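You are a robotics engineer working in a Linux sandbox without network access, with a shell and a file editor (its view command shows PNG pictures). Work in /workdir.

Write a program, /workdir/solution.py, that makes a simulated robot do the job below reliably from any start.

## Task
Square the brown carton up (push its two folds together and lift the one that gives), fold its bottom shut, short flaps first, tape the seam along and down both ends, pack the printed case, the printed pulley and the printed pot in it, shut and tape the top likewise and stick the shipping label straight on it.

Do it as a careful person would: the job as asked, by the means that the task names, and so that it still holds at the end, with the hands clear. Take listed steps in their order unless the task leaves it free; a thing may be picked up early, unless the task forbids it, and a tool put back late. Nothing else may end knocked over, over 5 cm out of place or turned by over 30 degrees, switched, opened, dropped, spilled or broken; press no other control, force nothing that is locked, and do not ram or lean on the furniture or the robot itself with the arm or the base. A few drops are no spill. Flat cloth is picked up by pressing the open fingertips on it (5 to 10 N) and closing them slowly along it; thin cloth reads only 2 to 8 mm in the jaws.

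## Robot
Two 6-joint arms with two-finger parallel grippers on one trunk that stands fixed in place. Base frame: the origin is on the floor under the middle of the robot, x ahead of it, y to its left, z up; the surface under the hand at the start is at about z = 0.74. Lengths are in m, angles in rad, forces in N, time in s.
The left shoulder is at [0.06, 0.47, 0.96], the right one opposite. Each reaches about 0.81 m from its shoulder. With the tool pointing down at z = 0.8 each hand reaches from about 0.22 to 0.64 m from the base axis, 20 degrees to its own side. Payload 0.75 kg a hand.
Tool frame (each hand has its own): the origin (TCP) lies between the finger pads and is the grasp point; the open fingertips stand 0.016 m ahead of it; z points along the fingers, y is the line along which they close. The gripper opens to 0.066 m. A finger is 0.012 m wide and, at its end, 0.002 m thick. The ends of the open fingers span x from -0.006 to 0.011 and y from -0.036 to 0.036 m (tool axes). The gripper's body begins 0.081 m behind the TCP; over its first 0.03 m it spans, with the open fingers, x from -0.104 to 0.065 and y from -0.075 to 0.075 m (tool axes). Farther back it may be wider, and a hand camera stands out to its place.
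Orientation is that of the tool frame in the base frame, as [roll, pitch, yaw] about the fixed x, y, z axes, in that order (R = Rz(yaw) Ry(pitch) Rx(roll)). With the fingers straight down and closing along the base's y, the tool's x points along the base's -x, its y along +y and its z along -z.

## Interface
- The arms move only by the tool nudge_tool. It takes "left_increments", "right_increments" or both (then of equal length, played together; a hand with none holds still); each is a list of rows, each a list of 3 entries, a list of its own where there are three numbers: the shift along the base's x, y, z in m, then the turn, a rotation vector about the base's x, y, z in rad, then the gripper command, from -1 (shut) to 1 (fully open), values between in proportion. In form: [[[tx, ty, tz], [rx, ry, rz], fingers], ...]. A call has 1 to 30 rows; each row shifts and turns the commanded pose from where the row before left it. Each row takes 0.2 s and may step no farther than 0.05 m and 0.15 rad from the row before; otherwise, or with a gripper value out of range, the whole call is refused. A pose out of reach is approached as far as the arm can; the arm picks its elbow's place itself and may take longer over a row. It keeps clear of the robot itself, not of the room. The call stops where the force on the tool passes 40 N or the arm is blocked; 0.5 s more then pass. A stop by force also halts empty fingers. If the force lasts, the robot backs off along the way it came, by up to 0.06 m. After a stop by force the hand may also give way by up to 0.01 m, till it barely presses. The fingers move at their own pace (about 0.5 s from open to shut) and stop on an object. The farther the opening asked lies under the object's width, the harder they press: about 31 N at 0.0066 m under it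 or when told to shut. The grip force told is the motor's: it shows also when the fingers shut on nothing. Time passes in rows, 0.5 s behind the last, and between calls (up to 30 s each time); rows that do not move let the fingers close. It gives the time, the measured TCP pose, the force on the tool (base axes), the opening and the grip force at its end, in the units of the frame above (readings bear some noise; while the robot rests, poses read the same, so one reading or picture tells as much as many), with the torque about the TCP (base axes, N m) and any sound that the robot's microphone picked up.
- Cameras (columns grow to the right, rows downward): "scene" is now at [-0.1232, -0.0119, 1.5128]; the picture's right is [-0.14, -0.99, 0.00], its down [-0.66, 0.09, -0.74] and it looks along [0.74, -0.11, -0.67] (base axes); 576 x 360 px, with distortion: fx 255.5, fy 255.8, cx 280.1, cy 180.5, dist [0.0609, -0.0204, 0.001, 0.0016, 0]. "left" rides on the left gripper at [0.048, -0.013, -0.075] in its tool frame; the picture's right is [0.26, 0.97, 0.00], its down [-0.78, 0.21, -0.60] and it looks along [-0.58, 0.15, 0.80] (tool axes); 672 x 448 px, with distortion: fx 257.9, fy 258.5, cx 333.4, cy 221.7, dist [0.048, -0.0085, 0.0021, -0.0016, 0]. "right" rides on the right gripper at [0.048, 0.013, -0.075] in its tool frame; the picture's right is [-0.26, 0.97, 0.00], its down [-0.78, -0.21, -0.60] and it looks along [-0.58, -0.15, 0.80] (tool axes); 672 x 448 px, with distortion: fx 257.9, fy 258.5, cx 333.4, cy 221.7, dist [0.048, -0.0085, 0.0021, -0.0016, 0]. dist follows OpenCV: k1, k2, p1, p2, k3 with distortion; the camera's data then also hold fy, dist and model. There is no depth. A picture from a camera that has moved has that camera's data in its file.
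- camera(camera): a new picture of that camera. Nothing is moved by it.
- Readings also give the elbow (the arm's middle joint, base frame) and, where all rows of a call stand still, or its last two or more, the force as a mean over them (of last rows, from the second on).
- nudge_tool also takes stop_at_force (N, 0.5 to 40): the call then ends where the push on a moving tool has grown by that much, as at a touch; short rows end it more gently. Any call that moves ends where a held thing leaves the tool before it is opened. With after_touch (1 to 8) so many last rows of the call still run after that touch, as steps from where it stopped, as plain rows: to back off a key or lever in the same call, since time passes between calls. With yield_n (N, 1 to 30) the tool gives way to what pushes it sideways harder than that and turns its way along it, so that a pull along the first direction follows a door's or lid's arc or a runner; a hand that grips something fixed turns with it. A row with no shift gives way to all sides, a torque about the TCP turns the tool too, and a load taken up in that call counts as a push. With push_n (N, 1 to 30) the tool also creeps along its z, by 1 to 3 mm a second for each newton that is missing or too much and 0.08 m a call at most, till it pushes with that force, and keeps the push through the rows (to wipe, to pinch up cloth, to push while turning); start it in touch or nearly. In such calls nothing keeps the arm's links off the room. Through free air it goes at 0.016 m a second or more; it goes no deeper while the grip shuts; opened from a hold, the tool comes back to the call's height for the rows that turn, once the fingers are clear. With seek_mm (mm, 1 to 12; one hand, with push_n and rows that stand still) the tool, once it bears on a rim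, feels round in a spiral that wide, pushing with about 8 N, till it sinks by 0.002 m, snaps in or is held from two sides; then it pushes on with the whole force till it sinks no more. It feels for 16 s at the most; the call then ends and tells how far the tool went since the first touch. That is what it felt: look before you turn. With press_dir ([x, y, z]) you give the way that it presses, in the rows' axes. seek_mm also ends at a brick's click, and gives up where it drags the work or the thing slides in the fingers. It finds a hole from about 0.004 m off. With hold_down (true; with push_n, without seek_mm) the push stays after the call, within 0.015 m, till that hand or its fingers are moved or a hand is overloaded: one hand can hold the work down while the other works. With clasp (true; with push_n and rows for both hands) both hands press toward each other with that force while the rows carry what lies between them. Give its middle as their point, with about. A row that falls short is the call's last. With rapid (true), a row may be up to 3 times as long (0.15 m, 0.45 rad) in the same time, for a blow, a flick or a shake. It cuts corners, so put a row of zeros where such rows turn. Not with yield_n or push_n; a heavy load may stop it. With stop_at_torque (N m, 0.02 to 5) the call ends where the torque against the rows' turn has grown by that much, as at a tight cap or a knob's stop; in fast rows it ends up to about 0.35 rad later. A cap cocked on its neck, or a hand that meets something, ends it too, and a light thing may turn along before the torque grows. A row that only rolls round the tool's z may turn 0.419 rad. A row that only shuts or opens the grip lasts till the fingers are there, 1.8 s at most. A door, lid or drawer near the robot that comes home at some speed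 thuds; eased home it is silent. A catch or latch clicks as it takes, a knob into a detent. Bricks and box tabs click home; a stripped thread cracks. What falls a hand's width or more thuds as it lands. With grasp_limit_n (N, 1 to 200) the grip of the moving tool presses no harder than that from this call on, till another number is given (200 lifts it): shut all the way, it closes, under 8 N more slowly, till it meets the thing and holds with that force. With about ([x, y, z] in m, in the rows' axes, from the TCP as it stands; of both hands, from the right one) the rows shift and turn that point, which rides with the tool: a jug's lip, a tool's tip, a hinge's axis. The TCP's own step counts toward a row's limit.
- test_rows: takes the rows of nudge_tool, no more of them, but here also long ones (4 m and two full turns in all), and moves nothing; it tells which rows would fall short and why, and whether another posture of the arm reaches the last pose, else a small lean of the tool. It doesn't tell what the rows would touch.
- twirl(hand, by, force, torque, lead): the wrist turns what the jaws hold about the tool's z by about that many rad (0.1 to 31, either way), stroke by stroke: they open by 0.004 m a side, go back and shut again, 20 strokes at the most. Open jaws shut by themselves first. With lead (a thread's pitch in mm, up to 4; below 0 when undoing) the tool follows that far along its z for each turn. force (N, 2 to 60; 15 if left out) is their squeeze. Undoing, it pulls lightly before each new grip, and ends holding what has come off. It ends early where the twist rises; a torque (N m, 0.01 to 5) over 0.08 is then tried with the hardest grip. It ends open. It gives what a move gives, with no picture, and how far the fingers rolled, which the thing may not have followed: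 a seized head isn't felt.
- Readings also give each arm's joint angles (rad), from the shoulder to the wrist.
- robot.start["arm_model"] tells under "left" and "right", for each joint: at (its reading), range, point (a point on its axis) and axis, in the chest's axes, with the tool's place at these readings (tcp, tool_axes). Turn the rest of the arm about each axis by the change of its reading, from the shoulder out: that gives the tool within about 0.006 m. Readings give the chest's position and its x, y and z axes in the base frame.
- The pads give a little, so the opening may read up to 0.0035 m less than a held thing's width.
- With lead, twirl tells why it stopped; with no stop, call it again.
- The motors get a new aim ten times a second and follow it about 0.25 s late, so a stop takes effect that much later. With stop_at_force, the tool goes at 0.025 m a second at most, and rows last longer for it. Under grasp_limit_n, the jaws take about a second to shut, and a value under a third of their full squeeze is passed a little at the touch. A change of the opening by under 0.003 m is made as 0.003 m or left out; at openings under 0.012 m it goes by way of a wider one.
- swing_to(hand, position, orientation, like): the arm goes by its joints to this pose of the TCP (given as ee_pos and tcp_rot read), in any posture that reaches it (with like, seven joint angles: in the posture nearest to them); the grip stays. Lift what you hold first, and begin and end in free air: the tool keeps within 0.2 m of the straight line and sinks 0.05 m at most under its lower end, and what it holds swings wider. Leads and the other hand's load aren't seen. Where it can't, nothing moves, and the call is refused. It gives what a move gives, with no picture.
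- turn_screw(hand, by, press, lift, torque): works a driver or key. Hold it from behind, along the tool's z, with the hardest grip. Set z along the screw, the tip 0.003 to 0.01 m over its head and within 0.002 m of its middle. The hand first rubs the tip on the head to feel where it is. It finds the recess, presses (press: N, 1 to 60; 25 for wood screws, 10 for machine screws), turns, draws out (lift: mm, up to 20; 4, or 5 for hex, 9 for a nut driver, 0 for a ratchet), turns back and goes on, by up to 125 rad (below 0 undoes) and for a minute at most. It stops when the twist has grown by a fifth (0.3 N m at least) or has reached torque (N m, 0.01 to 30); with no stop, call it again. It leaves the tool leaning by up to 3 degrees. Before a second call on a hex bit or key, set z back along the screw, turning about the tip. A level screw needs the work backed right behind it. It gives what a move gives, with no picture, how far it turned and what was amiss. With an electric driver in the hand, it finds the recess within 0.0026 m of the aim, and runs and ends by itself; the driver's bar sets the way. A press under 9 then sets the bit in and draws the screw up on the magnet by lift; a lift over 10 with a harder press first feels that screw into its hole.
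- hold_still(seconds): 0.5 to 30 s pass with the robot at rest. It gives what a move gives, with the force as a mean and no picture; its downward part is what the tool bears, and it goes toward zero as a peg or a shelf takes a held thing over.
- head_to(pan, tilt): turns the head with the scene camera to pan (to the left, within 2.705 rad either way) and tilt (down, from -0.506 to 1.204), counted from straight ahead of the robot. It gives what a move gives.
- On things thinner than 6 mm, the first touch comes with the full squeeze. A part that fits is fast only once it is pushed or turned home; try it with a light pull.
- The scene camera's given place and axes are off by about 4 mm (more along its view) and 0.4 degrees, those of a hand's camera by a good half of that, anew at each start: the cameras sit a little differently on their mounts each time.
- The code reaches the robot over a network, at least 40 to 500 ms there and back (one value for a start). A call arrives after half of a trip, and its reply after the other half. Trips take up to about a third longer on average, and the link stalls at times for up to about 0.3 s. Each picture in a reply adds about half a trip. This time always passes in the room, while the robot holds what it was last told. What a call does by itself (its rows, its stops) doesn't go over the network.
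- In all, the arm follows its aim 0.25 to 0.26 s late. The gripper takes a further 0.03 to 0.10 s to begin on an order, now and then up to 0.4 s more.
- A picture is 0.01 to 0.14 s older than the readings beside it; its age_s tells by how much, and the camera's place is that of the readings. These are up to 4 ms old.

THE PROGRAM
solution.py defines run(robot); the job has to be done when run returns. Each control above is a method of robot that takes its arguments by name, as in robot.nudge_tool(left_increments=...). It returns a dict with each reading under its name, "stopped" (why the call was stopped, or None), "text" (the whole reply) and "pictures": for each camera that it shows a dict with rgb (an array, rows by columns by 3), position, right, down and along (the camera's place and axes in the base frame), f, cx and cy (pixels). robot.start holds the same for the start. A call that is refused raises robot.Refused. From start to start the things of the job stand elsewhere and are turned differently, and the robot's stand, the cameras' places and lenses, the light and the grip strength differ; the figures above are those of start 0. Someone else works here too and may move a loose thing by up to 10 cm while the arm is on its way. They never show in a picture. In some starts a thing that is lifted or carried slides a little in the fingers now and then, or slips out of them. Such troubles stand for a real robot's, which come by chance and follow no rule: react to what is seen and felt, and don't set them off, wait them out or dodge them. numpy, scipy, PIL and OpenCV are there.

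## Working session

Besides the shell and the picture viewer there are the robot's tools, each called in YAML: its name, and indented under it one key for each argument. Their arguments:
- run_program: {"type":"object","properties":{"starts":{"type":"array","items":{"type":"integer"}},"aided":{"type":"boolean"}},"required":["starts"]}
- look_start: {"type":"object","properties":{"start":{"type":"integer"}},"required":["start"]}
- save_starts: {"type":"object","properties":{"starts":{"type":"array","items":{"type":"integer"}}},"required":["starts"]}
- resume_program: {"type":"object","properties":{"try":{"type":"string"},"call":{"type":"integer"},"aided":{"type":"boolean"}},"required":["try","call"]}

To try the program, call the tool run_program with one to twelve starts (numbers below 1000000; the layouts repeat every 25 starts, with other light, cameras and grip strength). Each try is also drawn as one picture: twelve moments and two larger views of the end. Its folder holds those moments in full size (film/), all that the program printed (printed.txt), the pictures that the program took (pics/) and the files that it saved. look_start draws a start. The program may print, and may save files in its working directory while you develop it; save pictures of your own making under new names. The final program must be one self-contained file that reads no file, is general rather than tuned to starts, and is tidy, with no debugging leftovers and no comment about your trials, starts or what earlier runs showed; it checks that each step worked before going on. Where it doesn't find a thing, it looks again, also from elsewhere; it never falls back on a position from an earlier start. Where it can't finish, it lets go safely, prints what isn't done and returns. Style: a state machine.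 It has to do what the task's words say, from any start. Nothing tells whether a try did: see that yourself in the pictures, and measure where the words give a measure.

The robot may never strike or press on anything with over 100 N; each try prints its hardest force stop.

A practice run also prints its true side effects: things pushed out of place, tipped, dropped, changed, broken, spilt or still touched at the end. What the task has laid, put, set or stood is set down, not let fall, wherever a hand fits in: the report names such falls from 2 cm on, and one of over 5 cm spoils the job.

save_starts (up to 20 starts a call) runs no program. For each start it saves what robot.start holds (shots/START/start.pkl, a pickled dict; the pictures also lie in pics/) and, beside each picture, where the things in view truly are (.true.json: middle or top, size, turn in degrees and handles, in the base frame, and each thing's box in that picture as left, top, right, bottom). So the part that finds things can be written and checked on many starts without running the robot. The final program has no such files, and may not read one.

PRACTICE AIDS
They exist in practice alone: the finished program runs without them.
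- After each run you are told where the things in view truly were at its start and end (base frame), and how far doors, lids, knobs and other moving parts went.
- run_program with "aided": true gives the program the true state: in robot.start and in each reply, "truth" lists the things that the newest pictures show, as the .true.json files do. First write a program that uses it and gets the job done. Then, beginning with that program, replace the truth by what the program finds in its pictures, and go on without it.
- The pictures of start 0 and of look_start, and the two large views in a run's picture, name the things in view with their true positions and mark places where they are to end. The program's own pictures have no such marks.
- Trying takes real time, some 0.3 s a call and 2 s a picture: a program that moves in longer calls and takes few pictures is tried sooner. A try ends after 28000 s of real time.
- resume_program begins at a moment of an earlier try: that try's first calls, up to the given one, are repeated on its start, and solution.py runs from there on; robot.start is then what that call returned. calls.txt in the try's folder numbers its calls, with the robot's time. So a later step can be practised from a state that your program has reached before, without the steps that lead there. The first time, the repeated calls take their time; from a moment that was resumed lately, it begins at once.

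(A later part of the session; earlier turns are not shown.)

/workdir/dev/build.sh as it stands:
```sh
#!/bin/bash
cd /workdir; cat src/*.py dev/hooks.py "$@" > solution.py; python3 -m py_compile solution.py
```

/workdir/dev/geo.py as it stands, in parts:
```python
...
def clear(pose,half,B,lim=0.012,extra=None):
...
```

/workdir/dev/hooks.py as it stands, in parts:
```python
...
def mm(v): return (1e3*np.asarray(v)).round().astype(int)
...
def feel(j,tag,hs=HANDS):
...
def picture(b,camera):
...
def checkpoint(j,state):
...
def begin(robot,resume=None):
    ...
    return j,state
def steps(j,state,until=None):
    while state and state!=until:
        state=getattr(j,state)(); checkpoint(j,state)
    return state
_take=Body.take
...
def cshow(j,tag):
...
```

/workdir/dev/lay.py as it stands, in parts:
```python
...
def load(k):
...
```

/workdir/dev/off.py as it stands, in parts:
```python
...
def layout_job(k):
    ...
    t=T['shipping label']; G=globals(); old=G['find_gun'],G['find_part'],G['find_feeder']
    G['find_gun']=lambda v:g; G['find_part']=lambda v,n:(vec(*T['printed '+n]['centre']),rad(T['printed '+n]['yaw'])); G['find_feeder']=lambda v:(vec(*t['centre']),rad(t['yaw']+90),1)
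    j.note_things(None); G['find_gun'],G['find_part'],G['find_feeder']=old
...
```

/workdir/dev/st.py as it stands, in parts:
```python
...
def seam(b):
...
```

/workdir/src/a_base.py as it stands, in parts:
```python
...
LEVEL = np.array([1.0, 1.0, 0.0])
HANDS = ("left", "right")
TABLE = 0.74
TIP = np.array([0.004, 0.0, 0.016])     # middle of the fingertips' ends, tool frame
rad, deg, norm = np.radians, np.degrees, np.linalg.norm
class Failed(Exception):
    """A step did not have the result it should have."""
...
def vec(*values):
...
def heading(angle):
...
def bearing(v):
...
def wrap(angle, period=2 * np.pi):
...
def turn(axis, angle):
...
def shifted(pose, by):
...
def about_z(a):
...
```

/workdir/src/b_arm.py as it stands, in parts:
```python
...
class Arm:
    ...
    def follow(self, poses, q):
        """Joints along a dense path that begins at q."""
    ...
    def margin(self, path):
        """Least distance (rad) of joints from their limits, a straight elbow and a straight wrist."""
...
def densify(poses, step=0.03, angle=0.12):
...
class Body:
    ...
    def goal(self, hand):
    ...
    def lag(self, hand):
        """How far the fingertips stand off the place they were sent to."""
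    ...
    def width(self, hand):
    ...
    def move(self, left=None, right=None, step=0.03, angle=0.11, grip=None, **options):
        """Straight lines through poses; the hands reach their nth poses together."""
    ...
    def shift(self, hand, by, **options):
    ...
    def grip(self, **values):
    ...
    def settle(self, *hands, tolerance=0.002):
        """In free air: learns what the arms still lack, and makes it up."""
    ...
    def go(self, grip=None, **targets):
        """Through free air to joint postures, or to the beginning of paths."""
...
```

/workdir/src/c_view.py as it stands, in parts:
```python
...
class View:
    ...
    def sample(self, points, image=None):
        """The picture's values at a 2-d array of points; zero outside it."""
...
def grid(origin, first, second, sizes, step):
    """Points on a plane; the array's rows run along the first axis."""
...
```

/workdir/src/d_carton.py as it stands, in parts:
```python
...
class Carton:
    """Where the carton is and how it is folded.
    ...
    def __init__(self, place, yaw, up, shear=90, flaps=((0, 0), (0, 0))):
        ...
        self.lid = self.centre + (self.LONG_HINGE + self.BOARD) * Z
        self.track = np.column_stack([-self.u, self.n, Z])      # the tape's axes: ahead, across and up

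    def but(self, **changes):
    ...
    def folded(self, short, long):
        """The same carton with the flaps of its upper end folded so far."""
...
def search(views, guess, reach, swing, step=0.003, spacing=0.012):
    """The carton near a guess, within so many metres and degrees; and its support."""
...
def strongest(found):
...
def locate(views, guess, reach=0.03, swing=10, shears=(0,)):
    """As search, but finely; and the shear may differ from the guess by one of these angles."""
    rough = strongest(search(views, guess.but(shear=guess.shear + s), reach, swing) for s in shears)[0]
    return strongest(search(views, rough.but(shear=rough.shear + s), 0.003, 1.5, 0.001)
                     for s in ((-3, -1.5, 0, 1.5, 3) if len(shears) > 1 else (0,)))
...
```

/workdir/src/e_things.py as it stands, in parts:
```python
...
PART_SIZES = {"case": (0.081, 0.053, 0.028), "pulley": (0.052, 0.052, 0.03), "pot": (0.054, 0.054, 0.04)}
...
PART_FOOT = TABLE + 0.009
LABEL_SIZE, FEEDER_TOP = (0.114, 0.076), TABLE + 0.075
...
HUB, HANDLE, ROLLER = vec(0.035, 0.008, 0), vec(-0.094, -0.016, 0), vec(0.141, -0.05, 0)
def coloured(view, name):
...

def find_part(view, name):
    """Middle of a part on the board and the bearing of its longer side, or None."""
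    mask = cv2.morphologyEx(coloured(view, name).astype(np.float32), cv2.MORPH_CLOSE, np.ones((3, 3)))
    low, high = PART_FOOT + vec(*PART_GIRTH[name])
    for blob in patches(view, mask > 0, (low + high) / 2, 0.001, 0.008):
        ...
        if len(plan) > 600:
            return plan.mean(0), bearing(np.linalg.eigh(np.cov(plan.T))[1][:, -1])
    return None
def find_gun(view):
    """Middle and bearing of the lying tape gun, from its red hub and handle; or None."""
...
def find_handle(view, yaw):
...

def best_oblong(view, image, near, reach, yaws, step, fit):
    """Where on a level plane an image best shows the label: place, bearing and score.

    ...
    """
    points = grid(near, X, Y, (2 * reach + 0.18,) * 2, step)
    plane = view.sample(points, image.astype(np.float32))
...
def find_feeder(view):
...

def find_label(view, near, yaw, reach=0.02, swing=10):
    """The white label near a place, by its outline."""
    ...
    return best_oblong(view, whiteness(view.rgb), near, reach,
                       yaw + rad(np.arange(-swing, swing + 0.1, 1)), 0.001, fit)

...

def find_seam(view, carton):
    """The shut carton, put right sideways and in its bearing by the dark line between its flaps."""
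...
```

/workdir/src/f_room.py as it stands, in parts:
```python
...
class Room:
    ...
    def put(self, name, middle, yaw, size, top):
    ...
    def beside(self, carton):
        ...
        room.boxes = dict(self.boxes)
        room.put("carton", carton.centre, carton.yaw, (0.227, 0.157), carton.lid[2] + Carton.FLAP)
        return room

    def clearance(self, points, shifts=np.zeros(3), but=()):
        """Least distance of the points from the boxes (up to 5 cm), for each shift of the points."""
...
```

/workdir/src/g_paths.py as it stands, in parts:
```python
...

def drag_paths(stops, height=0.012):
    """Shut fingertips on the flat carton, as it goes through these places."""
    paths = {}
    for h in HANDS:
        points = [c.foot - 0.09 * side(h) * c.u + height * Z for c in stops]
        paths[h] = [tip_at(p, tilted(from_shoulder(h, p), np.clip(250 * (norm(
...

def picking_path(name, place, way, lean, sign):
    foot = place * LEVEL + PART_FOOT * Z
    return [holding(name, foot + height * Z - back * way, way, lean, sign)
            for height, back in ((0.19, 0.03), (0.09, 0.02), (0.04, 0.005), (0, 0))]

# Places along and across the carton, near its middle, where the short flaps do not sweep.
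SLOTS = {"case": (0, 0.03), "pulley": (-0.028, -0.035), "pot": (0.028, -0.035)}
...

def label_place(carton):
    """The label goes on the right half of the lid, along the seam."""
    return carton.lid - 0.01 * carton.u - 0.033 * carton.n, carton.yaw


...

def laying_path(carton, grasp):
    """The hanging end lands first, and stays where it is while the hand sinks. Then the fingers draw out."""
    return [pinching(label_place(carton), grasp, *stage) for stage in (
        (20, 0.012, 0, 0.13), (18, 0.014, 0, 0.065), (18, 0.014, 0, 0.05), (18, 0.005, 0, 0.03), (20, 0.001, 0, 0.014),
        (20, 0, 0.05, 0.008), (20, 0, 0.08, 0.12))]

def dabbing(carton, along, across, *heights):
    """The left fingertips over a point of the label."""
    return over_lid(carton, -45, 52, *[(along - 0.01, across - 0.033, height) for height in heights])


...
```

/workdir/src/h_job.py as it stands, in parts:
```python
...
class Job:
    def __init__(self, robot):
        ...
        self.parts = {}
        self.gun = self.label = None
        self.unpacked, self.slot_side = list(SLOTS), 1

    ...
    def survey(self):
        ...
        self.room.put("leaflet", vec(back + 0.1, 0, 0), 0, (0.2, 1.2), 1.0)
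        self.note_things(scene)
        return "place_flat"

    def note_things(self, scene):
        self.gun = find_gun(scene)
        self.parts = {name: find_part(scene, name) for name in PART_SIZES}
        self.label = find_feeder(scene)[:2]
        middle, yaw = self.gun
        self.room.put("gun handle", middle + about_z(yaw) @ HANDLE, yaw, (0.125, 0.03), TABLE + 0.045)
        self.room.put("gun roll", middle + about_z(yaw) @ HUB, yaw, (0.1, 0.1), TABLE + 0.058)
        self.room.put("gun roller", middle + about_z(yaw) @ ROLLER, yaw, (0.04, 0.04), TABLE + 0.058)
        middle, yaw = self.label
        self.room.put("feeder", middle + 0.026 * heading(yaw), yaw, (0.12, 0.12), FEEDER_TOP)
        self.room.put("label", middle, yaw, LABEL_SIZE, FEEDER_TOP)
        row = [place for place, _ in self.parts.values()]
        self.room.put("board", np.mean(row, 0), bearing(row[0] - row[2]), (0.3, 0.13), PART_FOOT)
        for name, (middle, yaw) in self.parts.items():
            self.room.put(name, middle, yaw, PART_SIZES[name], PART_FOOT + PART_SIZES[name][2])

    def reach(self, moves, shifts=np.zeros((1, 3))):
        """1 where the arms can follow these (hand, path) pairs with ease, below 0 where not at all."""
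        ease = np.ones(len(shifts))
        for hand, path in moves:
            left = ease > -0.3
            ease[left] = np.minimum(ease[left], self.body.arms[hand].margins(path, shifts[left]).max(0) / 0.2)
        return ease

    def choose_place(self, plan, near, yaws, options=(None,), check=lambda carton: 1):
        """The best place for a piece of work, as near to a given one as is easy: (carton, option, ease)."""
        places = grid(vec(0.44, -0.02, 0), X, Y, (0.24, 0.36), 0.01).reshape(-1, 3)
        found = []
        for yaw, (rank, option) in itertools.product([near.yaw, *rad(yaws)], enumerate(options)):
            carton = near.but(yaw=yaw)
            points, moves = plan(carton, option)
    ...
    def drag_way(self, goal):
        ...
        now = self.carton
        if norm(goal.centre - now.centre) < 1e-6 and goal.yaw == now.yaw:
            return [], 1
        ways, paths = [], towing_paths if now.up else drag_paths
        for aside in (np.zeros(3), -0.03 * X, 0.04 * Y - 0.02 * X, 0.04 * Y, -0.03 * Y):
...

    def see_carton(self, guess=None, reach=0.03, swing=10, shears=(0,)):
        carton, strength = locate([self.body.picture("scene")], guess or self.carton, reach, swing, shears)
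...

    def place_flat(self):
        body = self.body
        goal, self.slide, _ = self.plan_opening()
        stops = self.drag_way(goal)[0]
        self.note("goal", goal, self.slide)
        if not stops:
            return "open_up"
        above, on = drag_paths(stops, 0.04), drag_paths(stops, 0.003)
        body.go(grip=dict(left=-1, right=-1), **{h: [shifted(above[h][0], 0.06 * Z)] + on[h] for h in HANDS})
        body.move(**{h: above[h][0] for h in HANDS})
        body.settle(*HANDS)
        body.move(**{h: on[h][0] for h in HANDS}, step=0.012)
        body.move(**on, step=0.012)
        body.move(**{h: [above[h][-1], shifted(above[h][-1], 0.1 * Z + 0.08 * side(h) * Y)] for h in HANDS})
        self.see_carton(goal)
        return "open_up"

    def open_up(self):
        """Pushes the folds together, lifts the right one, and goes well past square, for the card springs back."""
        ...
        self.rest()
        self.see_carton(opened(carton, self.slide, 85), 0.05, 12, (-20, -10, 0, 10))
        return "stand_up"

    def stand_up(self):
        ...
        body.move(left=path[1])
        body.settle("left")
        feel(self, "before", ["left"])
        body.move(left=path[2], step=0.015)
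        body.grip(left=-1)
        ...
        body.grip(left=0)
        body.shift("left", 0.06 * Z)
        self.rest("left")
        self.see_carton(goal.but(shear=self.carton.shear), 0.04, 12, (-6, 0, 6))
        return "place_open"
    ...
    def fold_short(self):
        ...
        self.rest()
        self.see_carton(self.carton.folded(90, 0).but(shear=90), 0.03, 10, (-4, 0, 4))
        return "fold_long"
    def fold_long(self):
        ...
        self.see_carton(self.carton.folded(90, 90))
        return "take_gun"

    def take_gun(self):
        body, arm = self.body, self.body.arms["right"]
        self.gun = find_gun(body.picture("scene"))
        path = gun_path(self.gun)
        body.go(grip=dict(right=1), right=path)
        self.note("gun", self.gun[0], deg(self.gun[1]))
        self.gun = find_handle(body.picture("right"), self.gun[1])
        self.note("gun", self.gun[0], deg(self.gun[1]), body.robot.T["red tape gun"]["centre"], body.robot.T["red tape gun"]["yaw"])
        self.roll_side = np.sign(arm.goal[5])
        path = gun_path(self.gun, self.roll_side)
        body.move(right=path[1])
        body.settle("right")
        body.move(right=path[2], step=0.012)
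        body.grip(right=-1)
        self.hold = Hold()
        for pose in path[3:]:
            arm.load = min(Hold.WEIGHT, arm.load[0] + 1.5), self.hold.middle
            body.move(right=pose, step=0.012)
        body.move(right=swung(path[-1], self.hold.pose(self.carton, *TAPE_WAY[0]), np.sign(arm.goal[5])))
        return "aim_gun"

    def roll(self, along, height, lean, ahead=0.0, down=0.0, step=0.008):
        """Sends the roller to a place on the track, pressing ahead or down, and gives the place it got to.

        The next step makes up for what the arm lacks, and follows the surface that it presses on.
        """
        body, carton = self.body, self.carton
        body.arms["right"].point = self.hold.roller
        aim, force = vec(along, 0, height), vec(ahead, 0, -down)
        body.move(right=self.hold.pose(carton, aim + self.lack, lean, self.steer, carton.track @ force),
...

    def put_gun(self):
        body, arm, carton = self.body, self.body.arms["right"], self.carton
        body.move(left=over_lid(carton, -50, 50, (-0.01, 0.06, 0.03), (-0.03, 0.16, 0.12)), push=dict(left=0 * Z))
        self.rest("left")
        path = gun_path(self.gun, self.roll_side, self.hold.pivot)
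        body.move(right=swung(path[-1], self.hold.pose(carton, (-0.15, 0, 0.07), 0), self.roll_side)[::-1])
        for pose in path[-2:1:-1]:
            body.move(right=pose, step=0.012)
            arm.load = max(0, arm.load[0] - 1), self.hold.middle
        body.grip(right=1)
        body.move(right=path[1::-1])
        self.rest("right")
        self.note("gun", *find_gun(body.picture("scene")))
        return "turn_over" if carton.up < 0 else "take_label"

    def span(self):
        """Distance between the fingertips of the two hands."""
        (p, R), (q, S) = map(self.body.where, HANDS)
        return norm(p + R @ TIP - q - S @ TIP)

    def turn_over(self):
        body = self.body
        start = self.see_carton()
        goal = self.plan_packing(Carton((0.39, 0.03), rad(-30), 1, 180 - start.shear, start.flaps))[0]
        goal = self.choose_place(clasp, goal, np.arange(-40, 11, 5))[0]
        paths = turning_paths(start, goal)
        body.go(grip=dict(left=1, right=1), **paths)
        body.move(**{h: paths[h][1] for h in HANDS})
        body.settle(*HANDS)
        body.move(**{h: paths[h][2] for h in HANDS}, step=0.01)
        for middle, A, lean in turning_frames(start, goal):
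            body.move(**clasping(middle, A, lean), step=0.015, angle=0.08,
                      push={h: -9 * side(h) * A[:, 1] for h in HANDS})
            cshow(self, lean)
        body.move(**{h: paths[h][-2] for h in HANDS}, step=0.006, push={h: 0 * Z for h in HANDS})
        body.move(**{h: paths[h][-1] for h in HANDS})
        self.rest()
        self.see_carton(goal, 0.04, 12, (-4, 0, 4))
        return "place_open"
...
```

View /tmp/a.png

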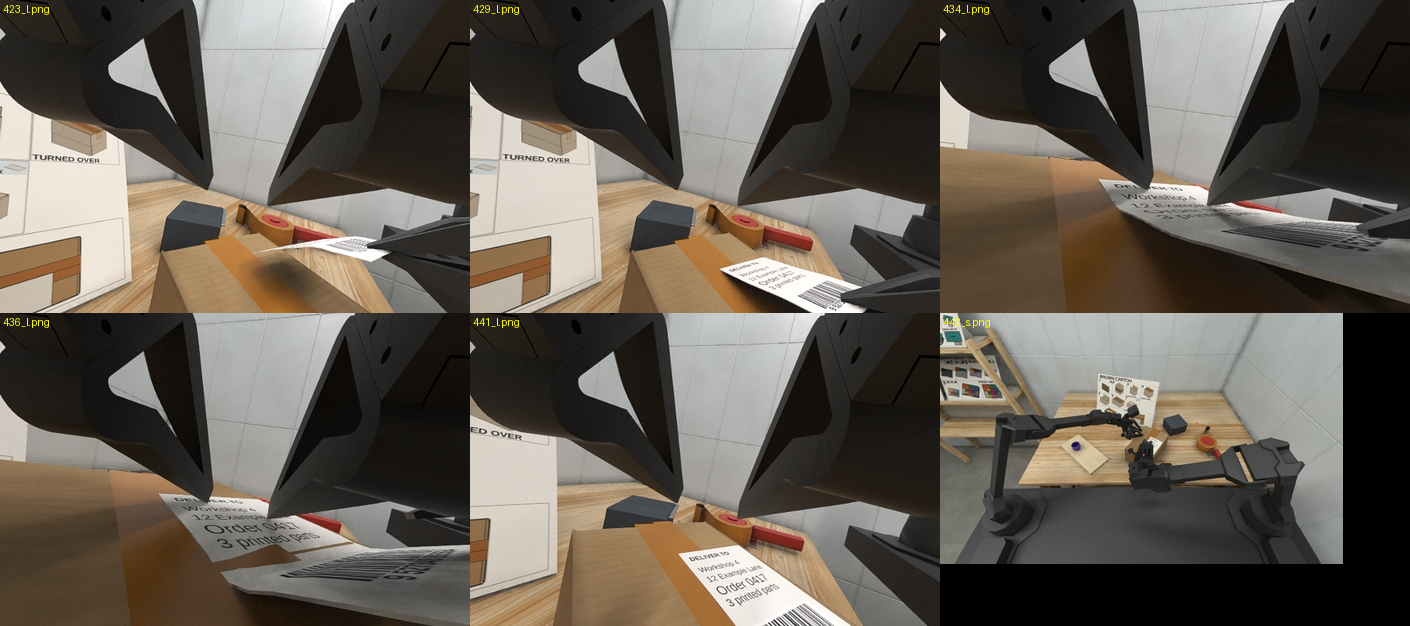

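```bash
cd /workdir; mkdir -p bak; cp -r src bak/src_101; python3 - <<'EOF'
import re
def sub(f,a,b,n=1):
    s=open(f).read(); assert s.count(a)>=1,(f,a); open(f,'w').write(s.replace(a,b) if n==0 else s.replace(a,b,n))
# carton
sub('src/d_carton.py','''        self.track = np''','''        self.top = self.lid[2] + self.FLAP * np.cos(rad(min(flaps[up > 0])))
        self.track = np''')
sub('src/d_carton.py','''    rough = strongest(search(views, guess.but(shear=guess.shear + s), reach, swing) for s in shears)[0]
''','''    if reach > 0.05:
        guess, reach, swing = search(views, guess, reach, swing, 0.006, 0.02)[0], 0.015, 6
    rough = strongest(search(views, guess.but(shear=guess.shear + s), reach, swing) for s in shears)[0]
''')
sub('src/f_room.py','(0.227, 0.157), carton.lid[2] + Carton.FLAP)','(0.227, 0.157), carton.top)')
sub('src/f_room.py','''    def clearance(''','''    def covers(self, name, point):
        middle, R, half = self.boxes[name]
        return (np.abs((point - middle) @ R) < half)[:2].all()

    def clearance(''')
# things
sub('src/e_things.py','''def find_part(view, name):
    """Middle of a part on the board and the bearing of its longer side, or None."""''','''def find_part(view, name, foot=PART_FOOT):
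    """Middle of the foot of a part that stands at this height, and the bearing of its longer side; or None."""''')
sub('src/e_things.py','low, high = PART_FOOT + vec','low, high = foot + vec')
sub('src/e_things.py','return plan.mean(0), bearing(','return plan.mean(0) + foot * Z, bearing(')
sub('src/e_things.py','''def best_oblong(view, image, near, reach, yaws, step, fit):
    """Where on a level plane an''','''def best_oblong(view, image, near, reach, yaws, step, fit, slant=np.eye(3)):
    """Where on a level or slanted plane an''')
sub('src/e_things.py','points = grid(near, X, Y, (2 * reach + 0.18,) * 2, step)','points = grid(near, *slant.T[:2], (2 * reach + 0.18,) * 2, step)')
sub('src/e_things.py','def find_label(view, near, yaw, reach=0.02, swing=10):','def find_label(view, near, yaw, reach=0.02, swing=10, droop=0):')
sub('src/e_things.py','''swing + 0.1, 1)), 0.001, fit)''','''swing + 0.1, 1)), 0.001, fit,
                       turn(heading(yaw + np.pi / 2), rad(droop)))''')
sub('src/e_things.py','''def find_seam(''','''def tape_on(view, points, across):
    """For each point, how much more the card looks like tape there than to both sides of it."""
    colour = view.sample(points[:, None] + np.arange(-0.06, 0.0601, 0.004)[:, None] * across).astype(np.float32) + 4
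    tint = (colour[..., 0] - colour[..., 2]) / (colour[..., 0] + colour[..., 2])
    return np.median(tint[:, 12:19], 1) - np.median(np.hstack([tint[:, :5], tint[:, -5:]]), 1)


def find_seam(''')
# paths
sub('src/g_paths.py','''def drag_paths(stops, height=0.012):
    """Shut fingertips on the flat carton, as it goes through these places."""''','''def drag_paths(stops, height=0.0):
    """Shut fingertips on the flat or the sealed carton, as it goes through these places."""''')
sub('src/g_paths.py','''points = [c.foot - 0.09 * side(h) * c.u + height * Z for c in stops]''','''points = [(c.lid - 0.003 * Z if c.up else c.foot + 0.012 * Z) - 0.09 * side(h) * c.u + height * Z
                  for c in stops]''')
sub('src/g_paths.py','''def picking_path(name, place, way, lean, sign):
    foot = place * LEVEL + PART_FOOT * Z
''','''def picking_path(name, foot, way, lean, sign):
''')
sub('src/g_paths.py','''        (20, 0.012, 0, 0.13), (18,''','''        (20, 0.012, 0, 0.13), (-3, 0, 0, 0.11), (18,''')
sub('src/g_paths.py','''def dabbing(carton, along, across, *heights):
    """The left fingertips over a point of the label."""
    return over_lid(carton, -45, 52, *[(along - 0.01, across - 0.033, height) for height in heights])
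''','''def smoothing_path(carton):
    """The left fingertips come down on the label's far end, and stroke it down to and fro."""
    return over_lid(carton, -45, 52, *(LABEL_PLACE + np.array([
        (0, 0.14, 0.1), (0.03, 0, 0.04), (0.03, 0, 0), (0.03, 0.014, 0), (-0.036, 0.014, 0), (-0.036, -0.014, 0),
        (0.036, -0.014, 0), (0.036, -0.014, 0.03), (0, 0.14, 0.1)])))
''')
sub('src/g_paths.py','''def label_place(carton):
    """The label goes on the right half of the lid, along the seam."""
    return carton.lid - 0.01 * carton.u - 0.033 * carton.n, carton.yaw
''','''LABEL_PLACE = vec(-0.008, -0.03, 0)       # on the right half of the lid, along the seam


def label_place(carton):
    return carton.lid + about_z(carton.yaw) @ LABEL_PLACE, carton.yaw
''')
sub('src/g_paths.py','def laying_path(carton, grasp):','def laying_path(place, grasp):')
sub('src/g_paths.py','pinching(label_place(carton), grasp, *stage)','pinching(place, grasp, *stage)')
open('src/g_paths.py','a').write('''

def labelling(carton, grasp):
    return shape(carton), [("right", laying_path(label_place(carton), grasp)), ("left", smoothing_path(carton))]
''')
J='src/h_job.py'
s=open(J).read()
def rep(a,b):
    global s
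    assert s.count(a)==1,(s.count(a),a); s=s.replace(a,b)
def method(name,new):
    global s
    m=re.search(r'    def %s\(self.*?(?=\n    def |\Z)'%name,s,re.S); assert m,name
    s=s[:m.start()]+new.rstrip('\n')+'\n'+s[m.end():]
rep('''        self.gun = self.label = None
''','''        self.gun = self.gun_home = self.hold = self.label = None
        self.taped = 0                  # how many of the carton's ends are taped shut
        self.carries = None             # the name of the part in the left hand
''')
rep('''        self.note_things(scene)
        return "place_flat"''','''        self.note_things(scene)
        return "place_flat"''')
method('note_things','''    def note_things(self, scene):
        """Notes where the things stand that the hands and the carton must keep clear of."""
        room = self.room
        self.gun = find_gun(scene) or self.gun
        if self.gun:
            middle, yaw = self.gun
            room.put("gun handle", middle + about_z(yaw) @ HANDLE, yaw, (0.125, 0.03), TABLE + 0.045)
            room.put("gun roll", middle + about_z(yaw) @ HUB, yaw, (0.1, 0.1), TABLE + 0.058)
            room.put("gun roller", middle + about_z(yaw) @ ROLLER, yaw, (0.04, 0.04), TABLE + 0.058)
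        middle, yaw, score = find_feeder(scene)
        self.note("feeder", middle, score, None)
        if score > 0.3:
            self.label = middle, yaw
            room.put("feeder", middle + 0.026 * heading(yaw), yaw, (0.12, 0.12), FEEDER_TOP)
            room.put("label", middle, yaw, LABEL_SIZE, FEEDER_TOP)
        row = [found[0] for found in (find_part(scene, name) for name in PART_SIZES) if found]
        if len(row) == 3 and "board" not in room.boxes:
            room.put("board", np.mean(row, 0), bearing(row[0] - row[2]), (0.3, 0.13), PART_FOOT)
        for name in self.unpacked:
            self.see_part(scene, name)

    def see_part(self, view, name):
        found = find_part(view, name)
        if found and "board" in self.room.boxes and not self.room.covers("board", found[0]):
            found = find_part(view, name, TABLE)
        if found:
            self.parts[name] = foot, yaw = found
            self.room.put(name, foot, yaw, PART_SIZES[name], foot[2] + PART_SIZES[name][2])
        return found
''')
rep("ways, paths = [], towing_paths if now.up else drag_paths","ways, paths = [], towing_paths if now.up and self.taped < 2 else drag_paths")
method('see_carton','''    def plan_labelling(self):
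        """The way to take the label, as (grasp, pitch), and a place for the carton that suits it."""
        def ease(way, room):
            points = gripper_points(densify(peeling_path(self.label, *way)))
            return min(room.clearance(points, but=("label", "feeder", "leaflet")), points[:, 2].min() - TABLE) / 0.015

        def worth(way):
            free = min(ease(way, self.room), *self.reach([("right", peeling_path(self.label, *way))]))
            stays = min(ease(way, self.room.beside(self.carton)), *self.reach(labelling(self.carton, way[0])[1]))
            return free + 0.4 * max(stays, 0) - 0.01 * way[1] - 0.003 * abs(way[0][0] - 25)

        way = max(itertools.product(itertools.product((15, 25, 35, 45), (1, -1)), (18, 25, 33, 42)), key=worth)
        return way, self.choose_place(
            labelling, self.carton, np.arange(-40, 11, 10), way[:1],
            lambda carton: min(ease(way, self.room.beside(carton)), self.drag_way(carton)[1]))[0]

    def see_carton(self, *guesses, shears=(0,)):
        """Finds the carton, shaped like one of the guesses: near them, else farther off."""
        views = [self.body.picture("scene")]
        for reach, swing in ((0.035, 10), (0.14, 40)):
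            carton, strength = strongest(locate(views, guess, reach, swing, shears) for guess in guesses or [self.carton])
            self.note("see", carton, strength)
            if strength > 0.34:
                self.carton = carton
                return carton
        raise Failed("the carton is not to be seen as it should be")

    def check_carton(self):
        """A last look, past the hands, before they close in."""
        views = [self.body.picture("scene")]
        near, strength = locate(views, self.carton, 0.009, 4)
        self.note("check", near.centre - self.carton.centre, deg(near.yaw - self.carton.yaw), strength)
        if strength < 0.4:
            far, more = locate(views, self.carton, 0.12, 30)
            self.note("far", far.centre - self.carton.centre, deg(far.yaw - self.carton.yaw), more)
            if more > strength + 0.04:
                self.carton = far
                raise Failed("the carton has been moved")

    def drag(self, goal):
        """Slides the flat or the sealed carton to a place, under the fingertips of both hands."""
        body, stops = self.body, self.drag_way(goal)[0]
        above, on = drag_paths(stops, 0.028), drag_paths(stops, -0.009)
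        body.go(grip=dict(left=-1, right=-1), **{h: [shifted(above[h][0], 0.06 * Z)] + on[h] for h in HANDS})
        body.move(**{h: above[h][0] for h in HANDS})
        body.settle(*HANDS)
        self.check_carton()
        body.move(**{h: on[h][0] for h in HANDS}, step=0.012)
        body.move(**on, step=0.012)
        body.move(**{h: above[h][-1] for h in HANDS})
        self.rest()
        self.see_carton(goal, stops[0])
''')
method('place_flat','''    def place_flat(self):
        goal, self.slide, ease = self.plan_opening()
        self.note("goal", goal, self.slide, ease)
        if self.is_at(goal):
            return "open_up"
        self.drag(goal)
        return "open_up" if self.is_at(goal, 0.012) else "place_flat"

    def is_at(self, goal, within=1e-6):
        return norm(goal.centre - self.carton.centre) + 0.1 * abs(wrap(goal.yaw - self.carton.yaw)) < within
''')
rep('''        if norm(goal.centre - now.centre) < 1e-6 and goal.yaw == now.yaw:
''','''        if self.is_at(goal):
''')
rep('''        body.settle(*HANDS)
        body.move(left=poses("left", (now, 0, 0.004))''','''        body.settle(*HANDS)
        self.check_carton()
        body.move(left=poses("left", (now, 0, 0.004))''')
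rep('''        self.see_carton(opened(carton, self.slide, 85), 0.05, 12, (-20, -10, 0, 10))
''','''        if self.see_carton(opened(carton, self.slide, 85), shears=(-20, -10, 0, 10)).shear < 68:
            raise Failed("the carton has sprung back")
''')
rep('''        body.settle("left")
        feel(self, "before", ["left"])
''','''        body.settle("left")
        self.check_carton()
''')
rep('''self.see_carton(goal.but(shear=self.carton.shear), 0.04, 12, (-6, 0, 6))''','''self.see_carton(goal.but(shear=self.carton.shear), shears=(-6, 0, 6))''')
rep('''        body.shift("left", 0.06 * Z)
''','''        self.carton = goal.but(shear=self.carton.shear)
        body.shift("left", 0.06 * Z)
''')
rep('''self.see_carton(goal.but(shear=self.carton.shear), shears=(-6, 0, 6))''','''self.see_carton(shears=(-6, 0, 6))''')
rep('''            body.settle("left")
            body.move(left=path[0], step=0.012)''','''            body.settle("left")
            self.check_carton()
            body.move(left=path[0], step=0.012)''')
rep('''            self.see_carton(goal)
        return "pack" if packs else "fold_short"''','''            self.see_carton(goal)
            if not self.is_at(goal, 0.015):
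                return "place_open"
        return "pick_part" if packs else "fold_short"''')
rep('''        body.settle(*HANDS)
        for k in (2, 4, 6):''','''        body.settle(*HANDS)
        self.check_carton()
        for k in (2, 4, 6):''')
rep('''self.see_carton(self.carton.folded(90, 0).but(shear=90), 0.03, 10, (-4, 0, 4))''','''self.see_carton(self.carton.folded(90, 0).but(shear=90), shears=(-4, 0, 4))''')
rep('''        body.settle(*HANDS)
        body.move(right=stop[2], step=0.012)''','''        body.settle(*HANDS)
        self.check_carton()
        body.move(right=stop[2], step=0.012)''')
method('take_gun','''    def take_gun(self):
        body, arm = self.body, self.body.arms["right"]
        self.gun = find_gun(body.picture("scene")) or self.gun
        body.go(grip=dict(right=1), right=gun_path(self.gun))
        self.roll_side = np.sign(arm.goal[5])
        for attempt in range(5):
            found = find_handle(body.picture("right"), self.gun[1])
            self.note("gun", found and found[0] - self.gun[0], found and deg(found[1]), body.robot.T["red tape gun"]["centre"], body.robot.T["red tape gun"]["yaw"], None)
            if not found or norm(found[0] - self.gun[0]) > 0.04:
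                raise Failed("the tape gun is not under the hand")
            if attempt and norm((found[0] - self.gun[0])[:2]) < 0.008:
                break
            self.gun = found
            path = gun_path(self.gun, self.roll_side)
            body.move(right=path[1])
            body.settle("right")
        self.gun_home = self.gun_home or self.gun
        body.move(right=path[2], step=0.012)
        body.grip(right=-1)
        self.note("gun width", body.width("right"), None)
        if not 0.018 < body.width("right") < 0.04:
            raise Failed("the tape gun is not in the fingers")
        self.hold = Hold()
        for pose in path[3:]:
            arm.load = min(Hold.WEIGHT, arm.load[0] + 1.5), self.hold.middle
            body.move(right=pose, step=0.012)
        body.move(right=swung(path[-1], self.hold.pose(self.carton, *TAPE_WAY[0]), self.roll_side))
        return "aim_gun"
''')
method('put_gun','''    def put_gun(self):
        body, arm = self.body, self.body.arms["right"]
        self.back_off("left")
        path = gun_path(self.gun_home, self.roll_side, self.hold.pivot)
        body.move(right=swung(path[-1], self.hold.pose(self.carton, (-0.15, 0, 0.07), 0), self.roll_side)[::-1])
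        for pose in path[-2:1:-1]:
            body.move(right=pose, step=0.012)
            arm.load = max(0, arm.load[0] - 1), self.hold.middle
        body.grip(right=1)
        self.hold, self.gun_home = None, None
        body.move(right=path[1::-1])
        return "check_tape"

    def check_tape(self):
        """Looks whether the tape runs all along the seam and down both ends."""
        body, carton = self.body, self.carton
        looks = [looking(carton.lid + about_z(carton.yaw) @ vec(along, across, height), carton.lid + END * carton.u,
                         carton.yaw + roll)
                 for along, across, height, roll in itertools.product((0.22, 0.2), (-0.17, -0.21), (0.13, 0.16), (1.8, 1.3))]
        body.go(right=max(looks, key=lambda pose: self.reach([("right", [pose])])[0]))
        far = body.picture("right")
        self.rest("right")
        carton = self.see_carton(*(carton.folded(90, angle) for angle in (90, 70, 45)))
        scene = body.picture("scene")
        self.note_things(scene)
        down = np.outer((0.012, 0.03), Z)
        strip = np.hstack([tape_on(view, points, carton.n) for view, points in (
            (far, carton.lid + END * carton.u - down),
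            (scene, carton.lid + np.outer(np.linspace(0.1, -0.1, 12), carton.u)),
            (scene, carton.lid - END * carton.u - down))])
        self.note("tape", strip / 10)
        if strip.min() < 0.06:
            return "fold_long"
        self.taped += 1
        return "turn_over" if carton.up < 0 else "place_shut"
''')
rep('''        start = self.see_carton()
''','''        start = self.carton
''')
rep('''        body.settle(*HANDS)
        body.move(**{h: paths[h][2] for h in HANDS}, step=0.01)''','''        body.settle(*HANDS)
        self.check_carton()
        body.move(**{h: paths[h][2] for h in HANDS}, step=0.01)''')
rep('''            cshow(self, lean)
''','''            cshow(self, lean)
            if self.span() < 0.148:
                raise Failed("the carton has slipped from the hands")
        self.carton = goal
''')
rep('''self.see_carton(goal, 0.04, 12, (-4, 0, 4))''','''self.see_carton(shears=(-4, 0, 4))''')
method('pack','''    def pick_part(self):
        body, name = self.body, self.unpacked[0]
        self.see_part(body.picture("scene"), name)
        way = self.pick_way(name, self.carton)[0]
        body.go(grip=dict(left=OPENING[name]), left=picking_path(name, self.parts[name][0], *way, self.slot_side))
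        for attempt in range(6):
            was = self.parts[name][0]
            path = picking_path(name, was, *way, self.slot_side)
            body.move(left=path[1 + (attempt > 0)])
            body.settle("left")
            found = self.see_part(body.picture("left"), name)
            self.note(name, found and found[0] - was, found and deg(found[1]), way, body.robot.T["printed " + name]["centre"], body.robot.T["printed " + name]["yaw"], None)
            if not found or norm(found[0] - was) > (0.015 if attempt else 0.04):
                raise Failed("the %s is not under the hand" % name)
            if attempt and norm(found[0] - was) < 0.005:
                break
            if name == "case":
                way = heading(bearing(way[0]) + wrap(found[1] - bearing(way[0]), np.pi)), way[1]
        body.move(left=path[3], step=0.01)
        body.grip(left=-1)
        self.note("width", body.width("left"), None)
        if abs(body.width("left") - GRASPED[name]) > min(0.005, 0.7 * GRASPED[name]):
            raise Failed("the %s is not in the fingers" % name)
        self.carries = name
        body.move(left=shifted(path[3], 0.03 * Z), step=0.015)
        body.move(left=path[1::-1])
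        return "put_part"

    def put_part(self):
        body, name = self.body, self.carries
        path = packing_path(self.see_carton(), name, self.slot_side)
        body.go(left=path)
        body.settle("left")
        self.check_carton()
        body.move(left=path[1:], step=0.015)
        self.note(body.width("left"), body.lag("left"))
        body.grip(left=-0.4 if name == "pot" else 1)
        self.carries = None
        body.move(left=path[-2::-1], step=0.02)
        return "check_part"

    def check_part(self):
        body, name = self.body, self.unpacked[0]
        view = body.picture("left")
        inside = grid(self.carton.foot + 0.02 * Z, self.carton.u, self.carton.n, (0.2, 0.14), 0.002)
        area = view.sample(inside, coloured(view, name).astype(np.float32)).sum() * 0.002 ** 2
        self.note(name, area * 1e4, body.robot.T["printed " + name])
        self.rest("left")
        self.see_carton()
        if area < 0.0005:
            raise Failed("the %s is not in the carton" % name)
        self.unpacked.remove(name)
        del self.room.boxes[name]
        return "pick_part" if self.unpacked else "place_open"

    def place_shut(self):
        """Slides the sealed carton to where it is out of the way to the label, and both hands reach its lid."""
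        self.peeling, goal = self.plan_labelling()
        self.note("goal", goal, self.peeling)
        if self.is_at(goal):
            return "take_label"
        self.drag(goal)
        return "take_label" if self.is_at(goal, 0.012) else "place_shut"

    def take_label(self):
        """Pinches the end that stands out over the feeder, and draws the label off."""
        body = self.body
        before = find_label(body.picture("scene"), *self.label)
        middle, yaw = self.label
        body.go(right=looking(middle - 0.1 * heading(yaw) + 0.17 * Z, middle, yaw))
        *self.label, score = find_label(body.picture("right"), *self.label)
        self.note("label", self.label[0], deg(self.label[1]), score, before[2], body.robot.T["shipping label"], None)
        if score < 0.45:
            raise Failed("the label is not on its feeder")
        path = peeling_path(self.label, *self.peeling)
        body.go(grip=dict(right=0), right=path)
        body.move(right=path[1])
        body.settle("right")
        after = find_label(body.picture("scene"), *self.label)
        self.note("again", after[0] - before[0], after[2], None)
        if norm(after[0] - before[0]) > 0.008:
            raise Failed("the feeder has been moved")
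        body.move(right=path[2], step=0.012)
        body.grip(right=-1)
        body.move(right=path[3:], step=0.012)
        self.carries = "label"
        return "lay_label"

    def lay_label(self):
        """Sets the label straight over the lid, lays it down, and holds its far end while the fingers draw out."""
        body, grasp = self.body, self.peeling[0]
        middle, yaw = place = label_place(self.see_carton())
        strokes = smoothing_path(self.carton)
        body.go(right=laying_path(place, grasp))
        for _ in range(3):
            body.move(right=laying_path(place, grasp)[1])
            body.settle("right")
            seen, way, score = find_label(body.picture("scene"), middle + 0.099 * Z, yaw, 0.025, 25, 13)
            self.note("hangs", seen - middle, deg(way - yaw), score, body.robot.T["shipping label"], deg(yaw), None)
            if score < 0.3:
                self.carries = None
                raise Failed("the label is not in the fingers")
            if abs(way - yaw) < rad(2.5) and norm((seen - middle)[:2]) < 0.008:
                break
            place = middle + about_z(yaw - way) @ ((place[0] - seen) * LEVEL), place[1] + yaw - way
        path = laying_path(place, grasp)
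        body.go(grip=dict(left=0), left=strokes)
        body.move(right=path[2], step=0.015)
        body.settle("right")
        self.check_carton()
        body.move(right=path[3:6], step=0.008)
        body.move(left=strokes[1])
        body.move(left=strokes[2], step=0.01, push=dict(left=-9 * Z))
        body.grip(right=-0.7)
        self.carries = None
        body.move(right=path[6], step=0.008)
        body.move(right=path[7])
        self.rest("right")
        return "smooth_label"

    def smooth_label(self):
        body = self.body
        strokes = smoothing_path(self.carton)
        body.move(left=strokes[3:-2], step=0.008)
        body.move(left=strokes[-2], push=dict(left=0 * Z))
        body.move(left=strokes[-1])
        self.rest("left")
        middle, yaw = label_place(self.see_carton())
        seen, way, score = find_label(body.picture("scene"), middle, yaw, 0.03, 20)
        self.note("label", seen - middle, deg(way - yaw), score, body.robot.T["shipping label"])
        if score < 0.3 or abs(way - yaw) > rad(8):
            print("Not done: the label does not lie straight on the lid.")
        return None

    def back_off(self, hand):
        """Lifts an empty hand off whatever it touches, and takes it to its resting place."""
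        body, arm = self.body, self.body.arms[hand]
        p, R = body.goal(hand)
        up, inward = max(0.05, self.carton.top + 0.03 - p[2]) * Z, -from_shoulder(hand, p)
        for path in ([(p + 0.03 * Z, R), (p + up + back * inward, R)] for back in (0, 0.03, 0.08)):
            if arm.margin(arm.follow(densify([(p, R)] + path), arm.goal)) > -0.05:
                body.move(**{hand: path[0]}, push={hand: 0 * Z}, step=0.012)
                body.move(**{hand: path[1]})
                break
        arm.push = np.zeros(3)
        self.rest(hand)

    def recover(self):
        """After a step has gone wrong: sees to what the hands still hold, or gets them clear."""
        body = self.body
        if self.hold and body.width("right") > 0.015:
            place = (body.goal("right")[0] + body.goal("right")[1] @ self.hold.roller - self.carton.lid) @ self.carton.track
            body.shift("right", max(0.02, 0.06 - place[2]) * Z, push=dict(right=0 * Z), step=0.012)
            return "put_gun"
        if self.carries == "label":
            body.shift("right", 0.06 * Z)
            return "lay_label"
        if self.carries and body.width("left") > 0.6 * GRASPED[self.carries]:
            self.back_off("left")
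            return "put_part"
        self.hold = self.carries = None
        body.arms["right"].load = 0.0, TIP
        body.grip(**{h: max(body.arms[h].grip, min(1, body.width(h) / 0.033 - 0.5)) for h in HANDS})
        for h in HANDS:
            self.back_off(h)
        return "take_stock"

    def take_stock(self):
        """Looks at how things stand, and tells the step to go on from."""
        now = self.carton
        self.note_things(self.body.picture("scene"))
        if not now.up:
            carton = self.see_carton(*(now.but(shear=shear) for shear in (2, 12, 25, 45, 65, 85)),
                                     shears=(-5, 0, 5))
            return "stand_up" if carton.shear > 68 else "open_up" if carton.shear > 8 else "place_flat"
        if self.taped == 2:
            self.see_carton()
            return "place_shut"
        if self.taped == 1 and now.up < 0:
            self.see_carton()
            return "turn_over"
        carton = self.see_carton(*(now.folded(*angles) for angles in ((0, 0), (90, 0), (90, 25), (90, 50), (90, 75), (90, 90))))
        return "fold_long" if carton.flaps[carton.up > 0][0] else "place_open"
''')
open(J,'w').write(s)
sub('src/g_paths.py','''# Places along and across''','''OPENING = {"case": 1, "pulley": 1, "pot": -0.05}
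GRASPED = {"case": 0.05, "pulley": 0.05, "pot": 0.003}
# Places along and across''')
sub('dev/hooks.py','''    while state and state!=until:
        state=getattr(j,state)(); checkpoint(j,state)
    return state''','''    count={}; fails=0
    while state and state!=until:
        count[state]=count.get(state,0)+1
        if count[state]>7 or fails>limit: print('GIVE UP',state); return None
        try: state=getattr(j,state)()
        except (Failed,j.body.robot.Refused) as e:
            print('!! FAILED',j.body.robot.n,state,e); fails+=1; state='recover'
        checkpoint(j,state)
    return state''')
sub('dev/hooks.py','def steps(j,state,until=None):','def steps(j,state,until=None,limit=3):')
EOF
cat > /tmp/t.py <<'EOF'
exec(open('/workdir/dev/off.py').read())
for k in range(25):
    j=layout_job(k); j.carton=j.plan_closing(Carton((0.39,-0.03),rad(-30),1,90))[0].but(flaps=((90,90),(90,90))); j.taped=2; c=j.carton
    for n in SLOTS: del j.room.boxes[n]
    t=time.time()
    try: w,g=j.plan_labelling(); print(k,mm(c.centre[:2]).astype(int),int(deg(c.yaw)),w,mm(g.centre[:2]).astype(int),int(deg(g.yaw)),j.reach(labelling(g,w[0])[1]),j.drag_way(g)[1],'%.1f'%(time.time()-t))
    except Failed as e: print(k,e)
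EOF
sed -i "s/G\['find_part'\]=lambda v,n:(vec(\*T\['printed '+n\]\['centre'\])/G['find_part']=lambda v,n,f=0.749:(vec(*T['printed '+n]['centre'][:2],f)/" dev/off.py
OMP_NUM_THREADS=1 python3 /tmp/t.py
```

```text
0 [390 -30] -29 ((25, -1), 18) [460 -30] -29 [1.] 1 0.7
1 [410 -50] -29 ((25, -1), 18) [460 -50] -29 [1.] 1 0.5
2 [410 -50] -29 ((15, -1), 33) [450 -50] -29 [1.] 1 0.6
3 [390 -30] -29 ((25, -1), 18) [460 -30] -29 [1.] 1 0.6
4 [390 -30] -29 ((25, -1), 18) [460 -30] -29 [1.] 1 0.6
5 [390 -30] -29 ((25, 1), 18) [480  70] -20 [1.] 0.9839601641290625 1.1
6 [390 -30] -29 ((25, -1), 18) [460 -30] -29 [1.] 1 0.7
7 [390 -30] -29 ((25, -1), 18) [460 -30] -29 [1.] 1 0.7
8 [390 -30] -29 ((25, 1), 18) [460 -30] -29 [1.] 1 0.8
9 [390 -30] -29 ((25, -1), 18) [460 -30] -29 [1.] 1 0.8
10 [400 -30] -29 ((35, 1), 18) [460 -20] -29 [1.] 1 0.6
11 [390 -30] -29 ((25, 1), 18) [460 -30] -29 [1.] 1 0.6
12 [390 -30] -29 ((25, -1), 18) [460 -30] -29 [1.] 1 0.7
13 [390 -30] -29 ((25, 1), 18) [460 -30] -29 [1.] 1 0.7
14 [390 -30] -29 ((15, 1), 18) [460 -30] -29 [1.] 1 0.7
15 [440 -70] -35 ((25, 1), 18) [450 -70] -40 [1.] 1 1.1
16 [390 -30] -29 ((25, -1), 18) [460 -30] -29 [1.] 1 0.7
17 [400 -30] -29 ((25, 1), 18) [460 -10] -29 [1.] 1 0.8
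18 [390 -30] -29 ((25, -1), 25) [460   0] -29 [1.] 1 0.9
19 [390 -30] -29 ((15, 1), 42) [460   0] -29 [1.] 1 0.8
20 [390 -30] -29 ((15, -1), 33) [450 -30] -29 [1.] 1 0.7
21 [390 -30] -29 ((25, 1), 18) [460 -30] -29 [1.] 1 0.7
22 [390 -30] -29 ((25, -1), 18) [460 -30] -29 [1.] 1 0.8
23 [390 -30] -29 ((25, -1), 42) [460 -30] -29 [1.] 1 0.7
24 [400 -30] -29 ((25, -1), 18) [460 -30] -29 [1.] 1 0.7
```

```bash
cd /workdir; python3 - <<'EOF'
s=open('src/g_paths.py').read()
a=s.index("        (20, 0.012, 0, 0.13), (-3"); b=s.index("def smoothing_path")
s=s[:a]+'''        (20, 0.012, 0, 0.13), (-3, 0, 0, 0.11), (18, 0.014, 0, 0.065), (18, 0.014, 0, 0.05), (22, 0.005, 0, 0.03),
        (27, 0.001, 0, 0.014), (27, 0, 0.035, 0.008), (27, 0, 0.05, 0.12))]


'''+s[b:]
open('src/g_paths.py','w').write(s)
EOF
cat > /tmp/x.py <<'EOF'
def run(robot):
    j,st=begin(robot,('086_start20',222)); j.taped=1; j.hold=None; j.note_things(j.body.picture('scene')); steps(j,'place_open')
EOF
dev/build.sh /tmp/x.py
```

```text
(no output)
```

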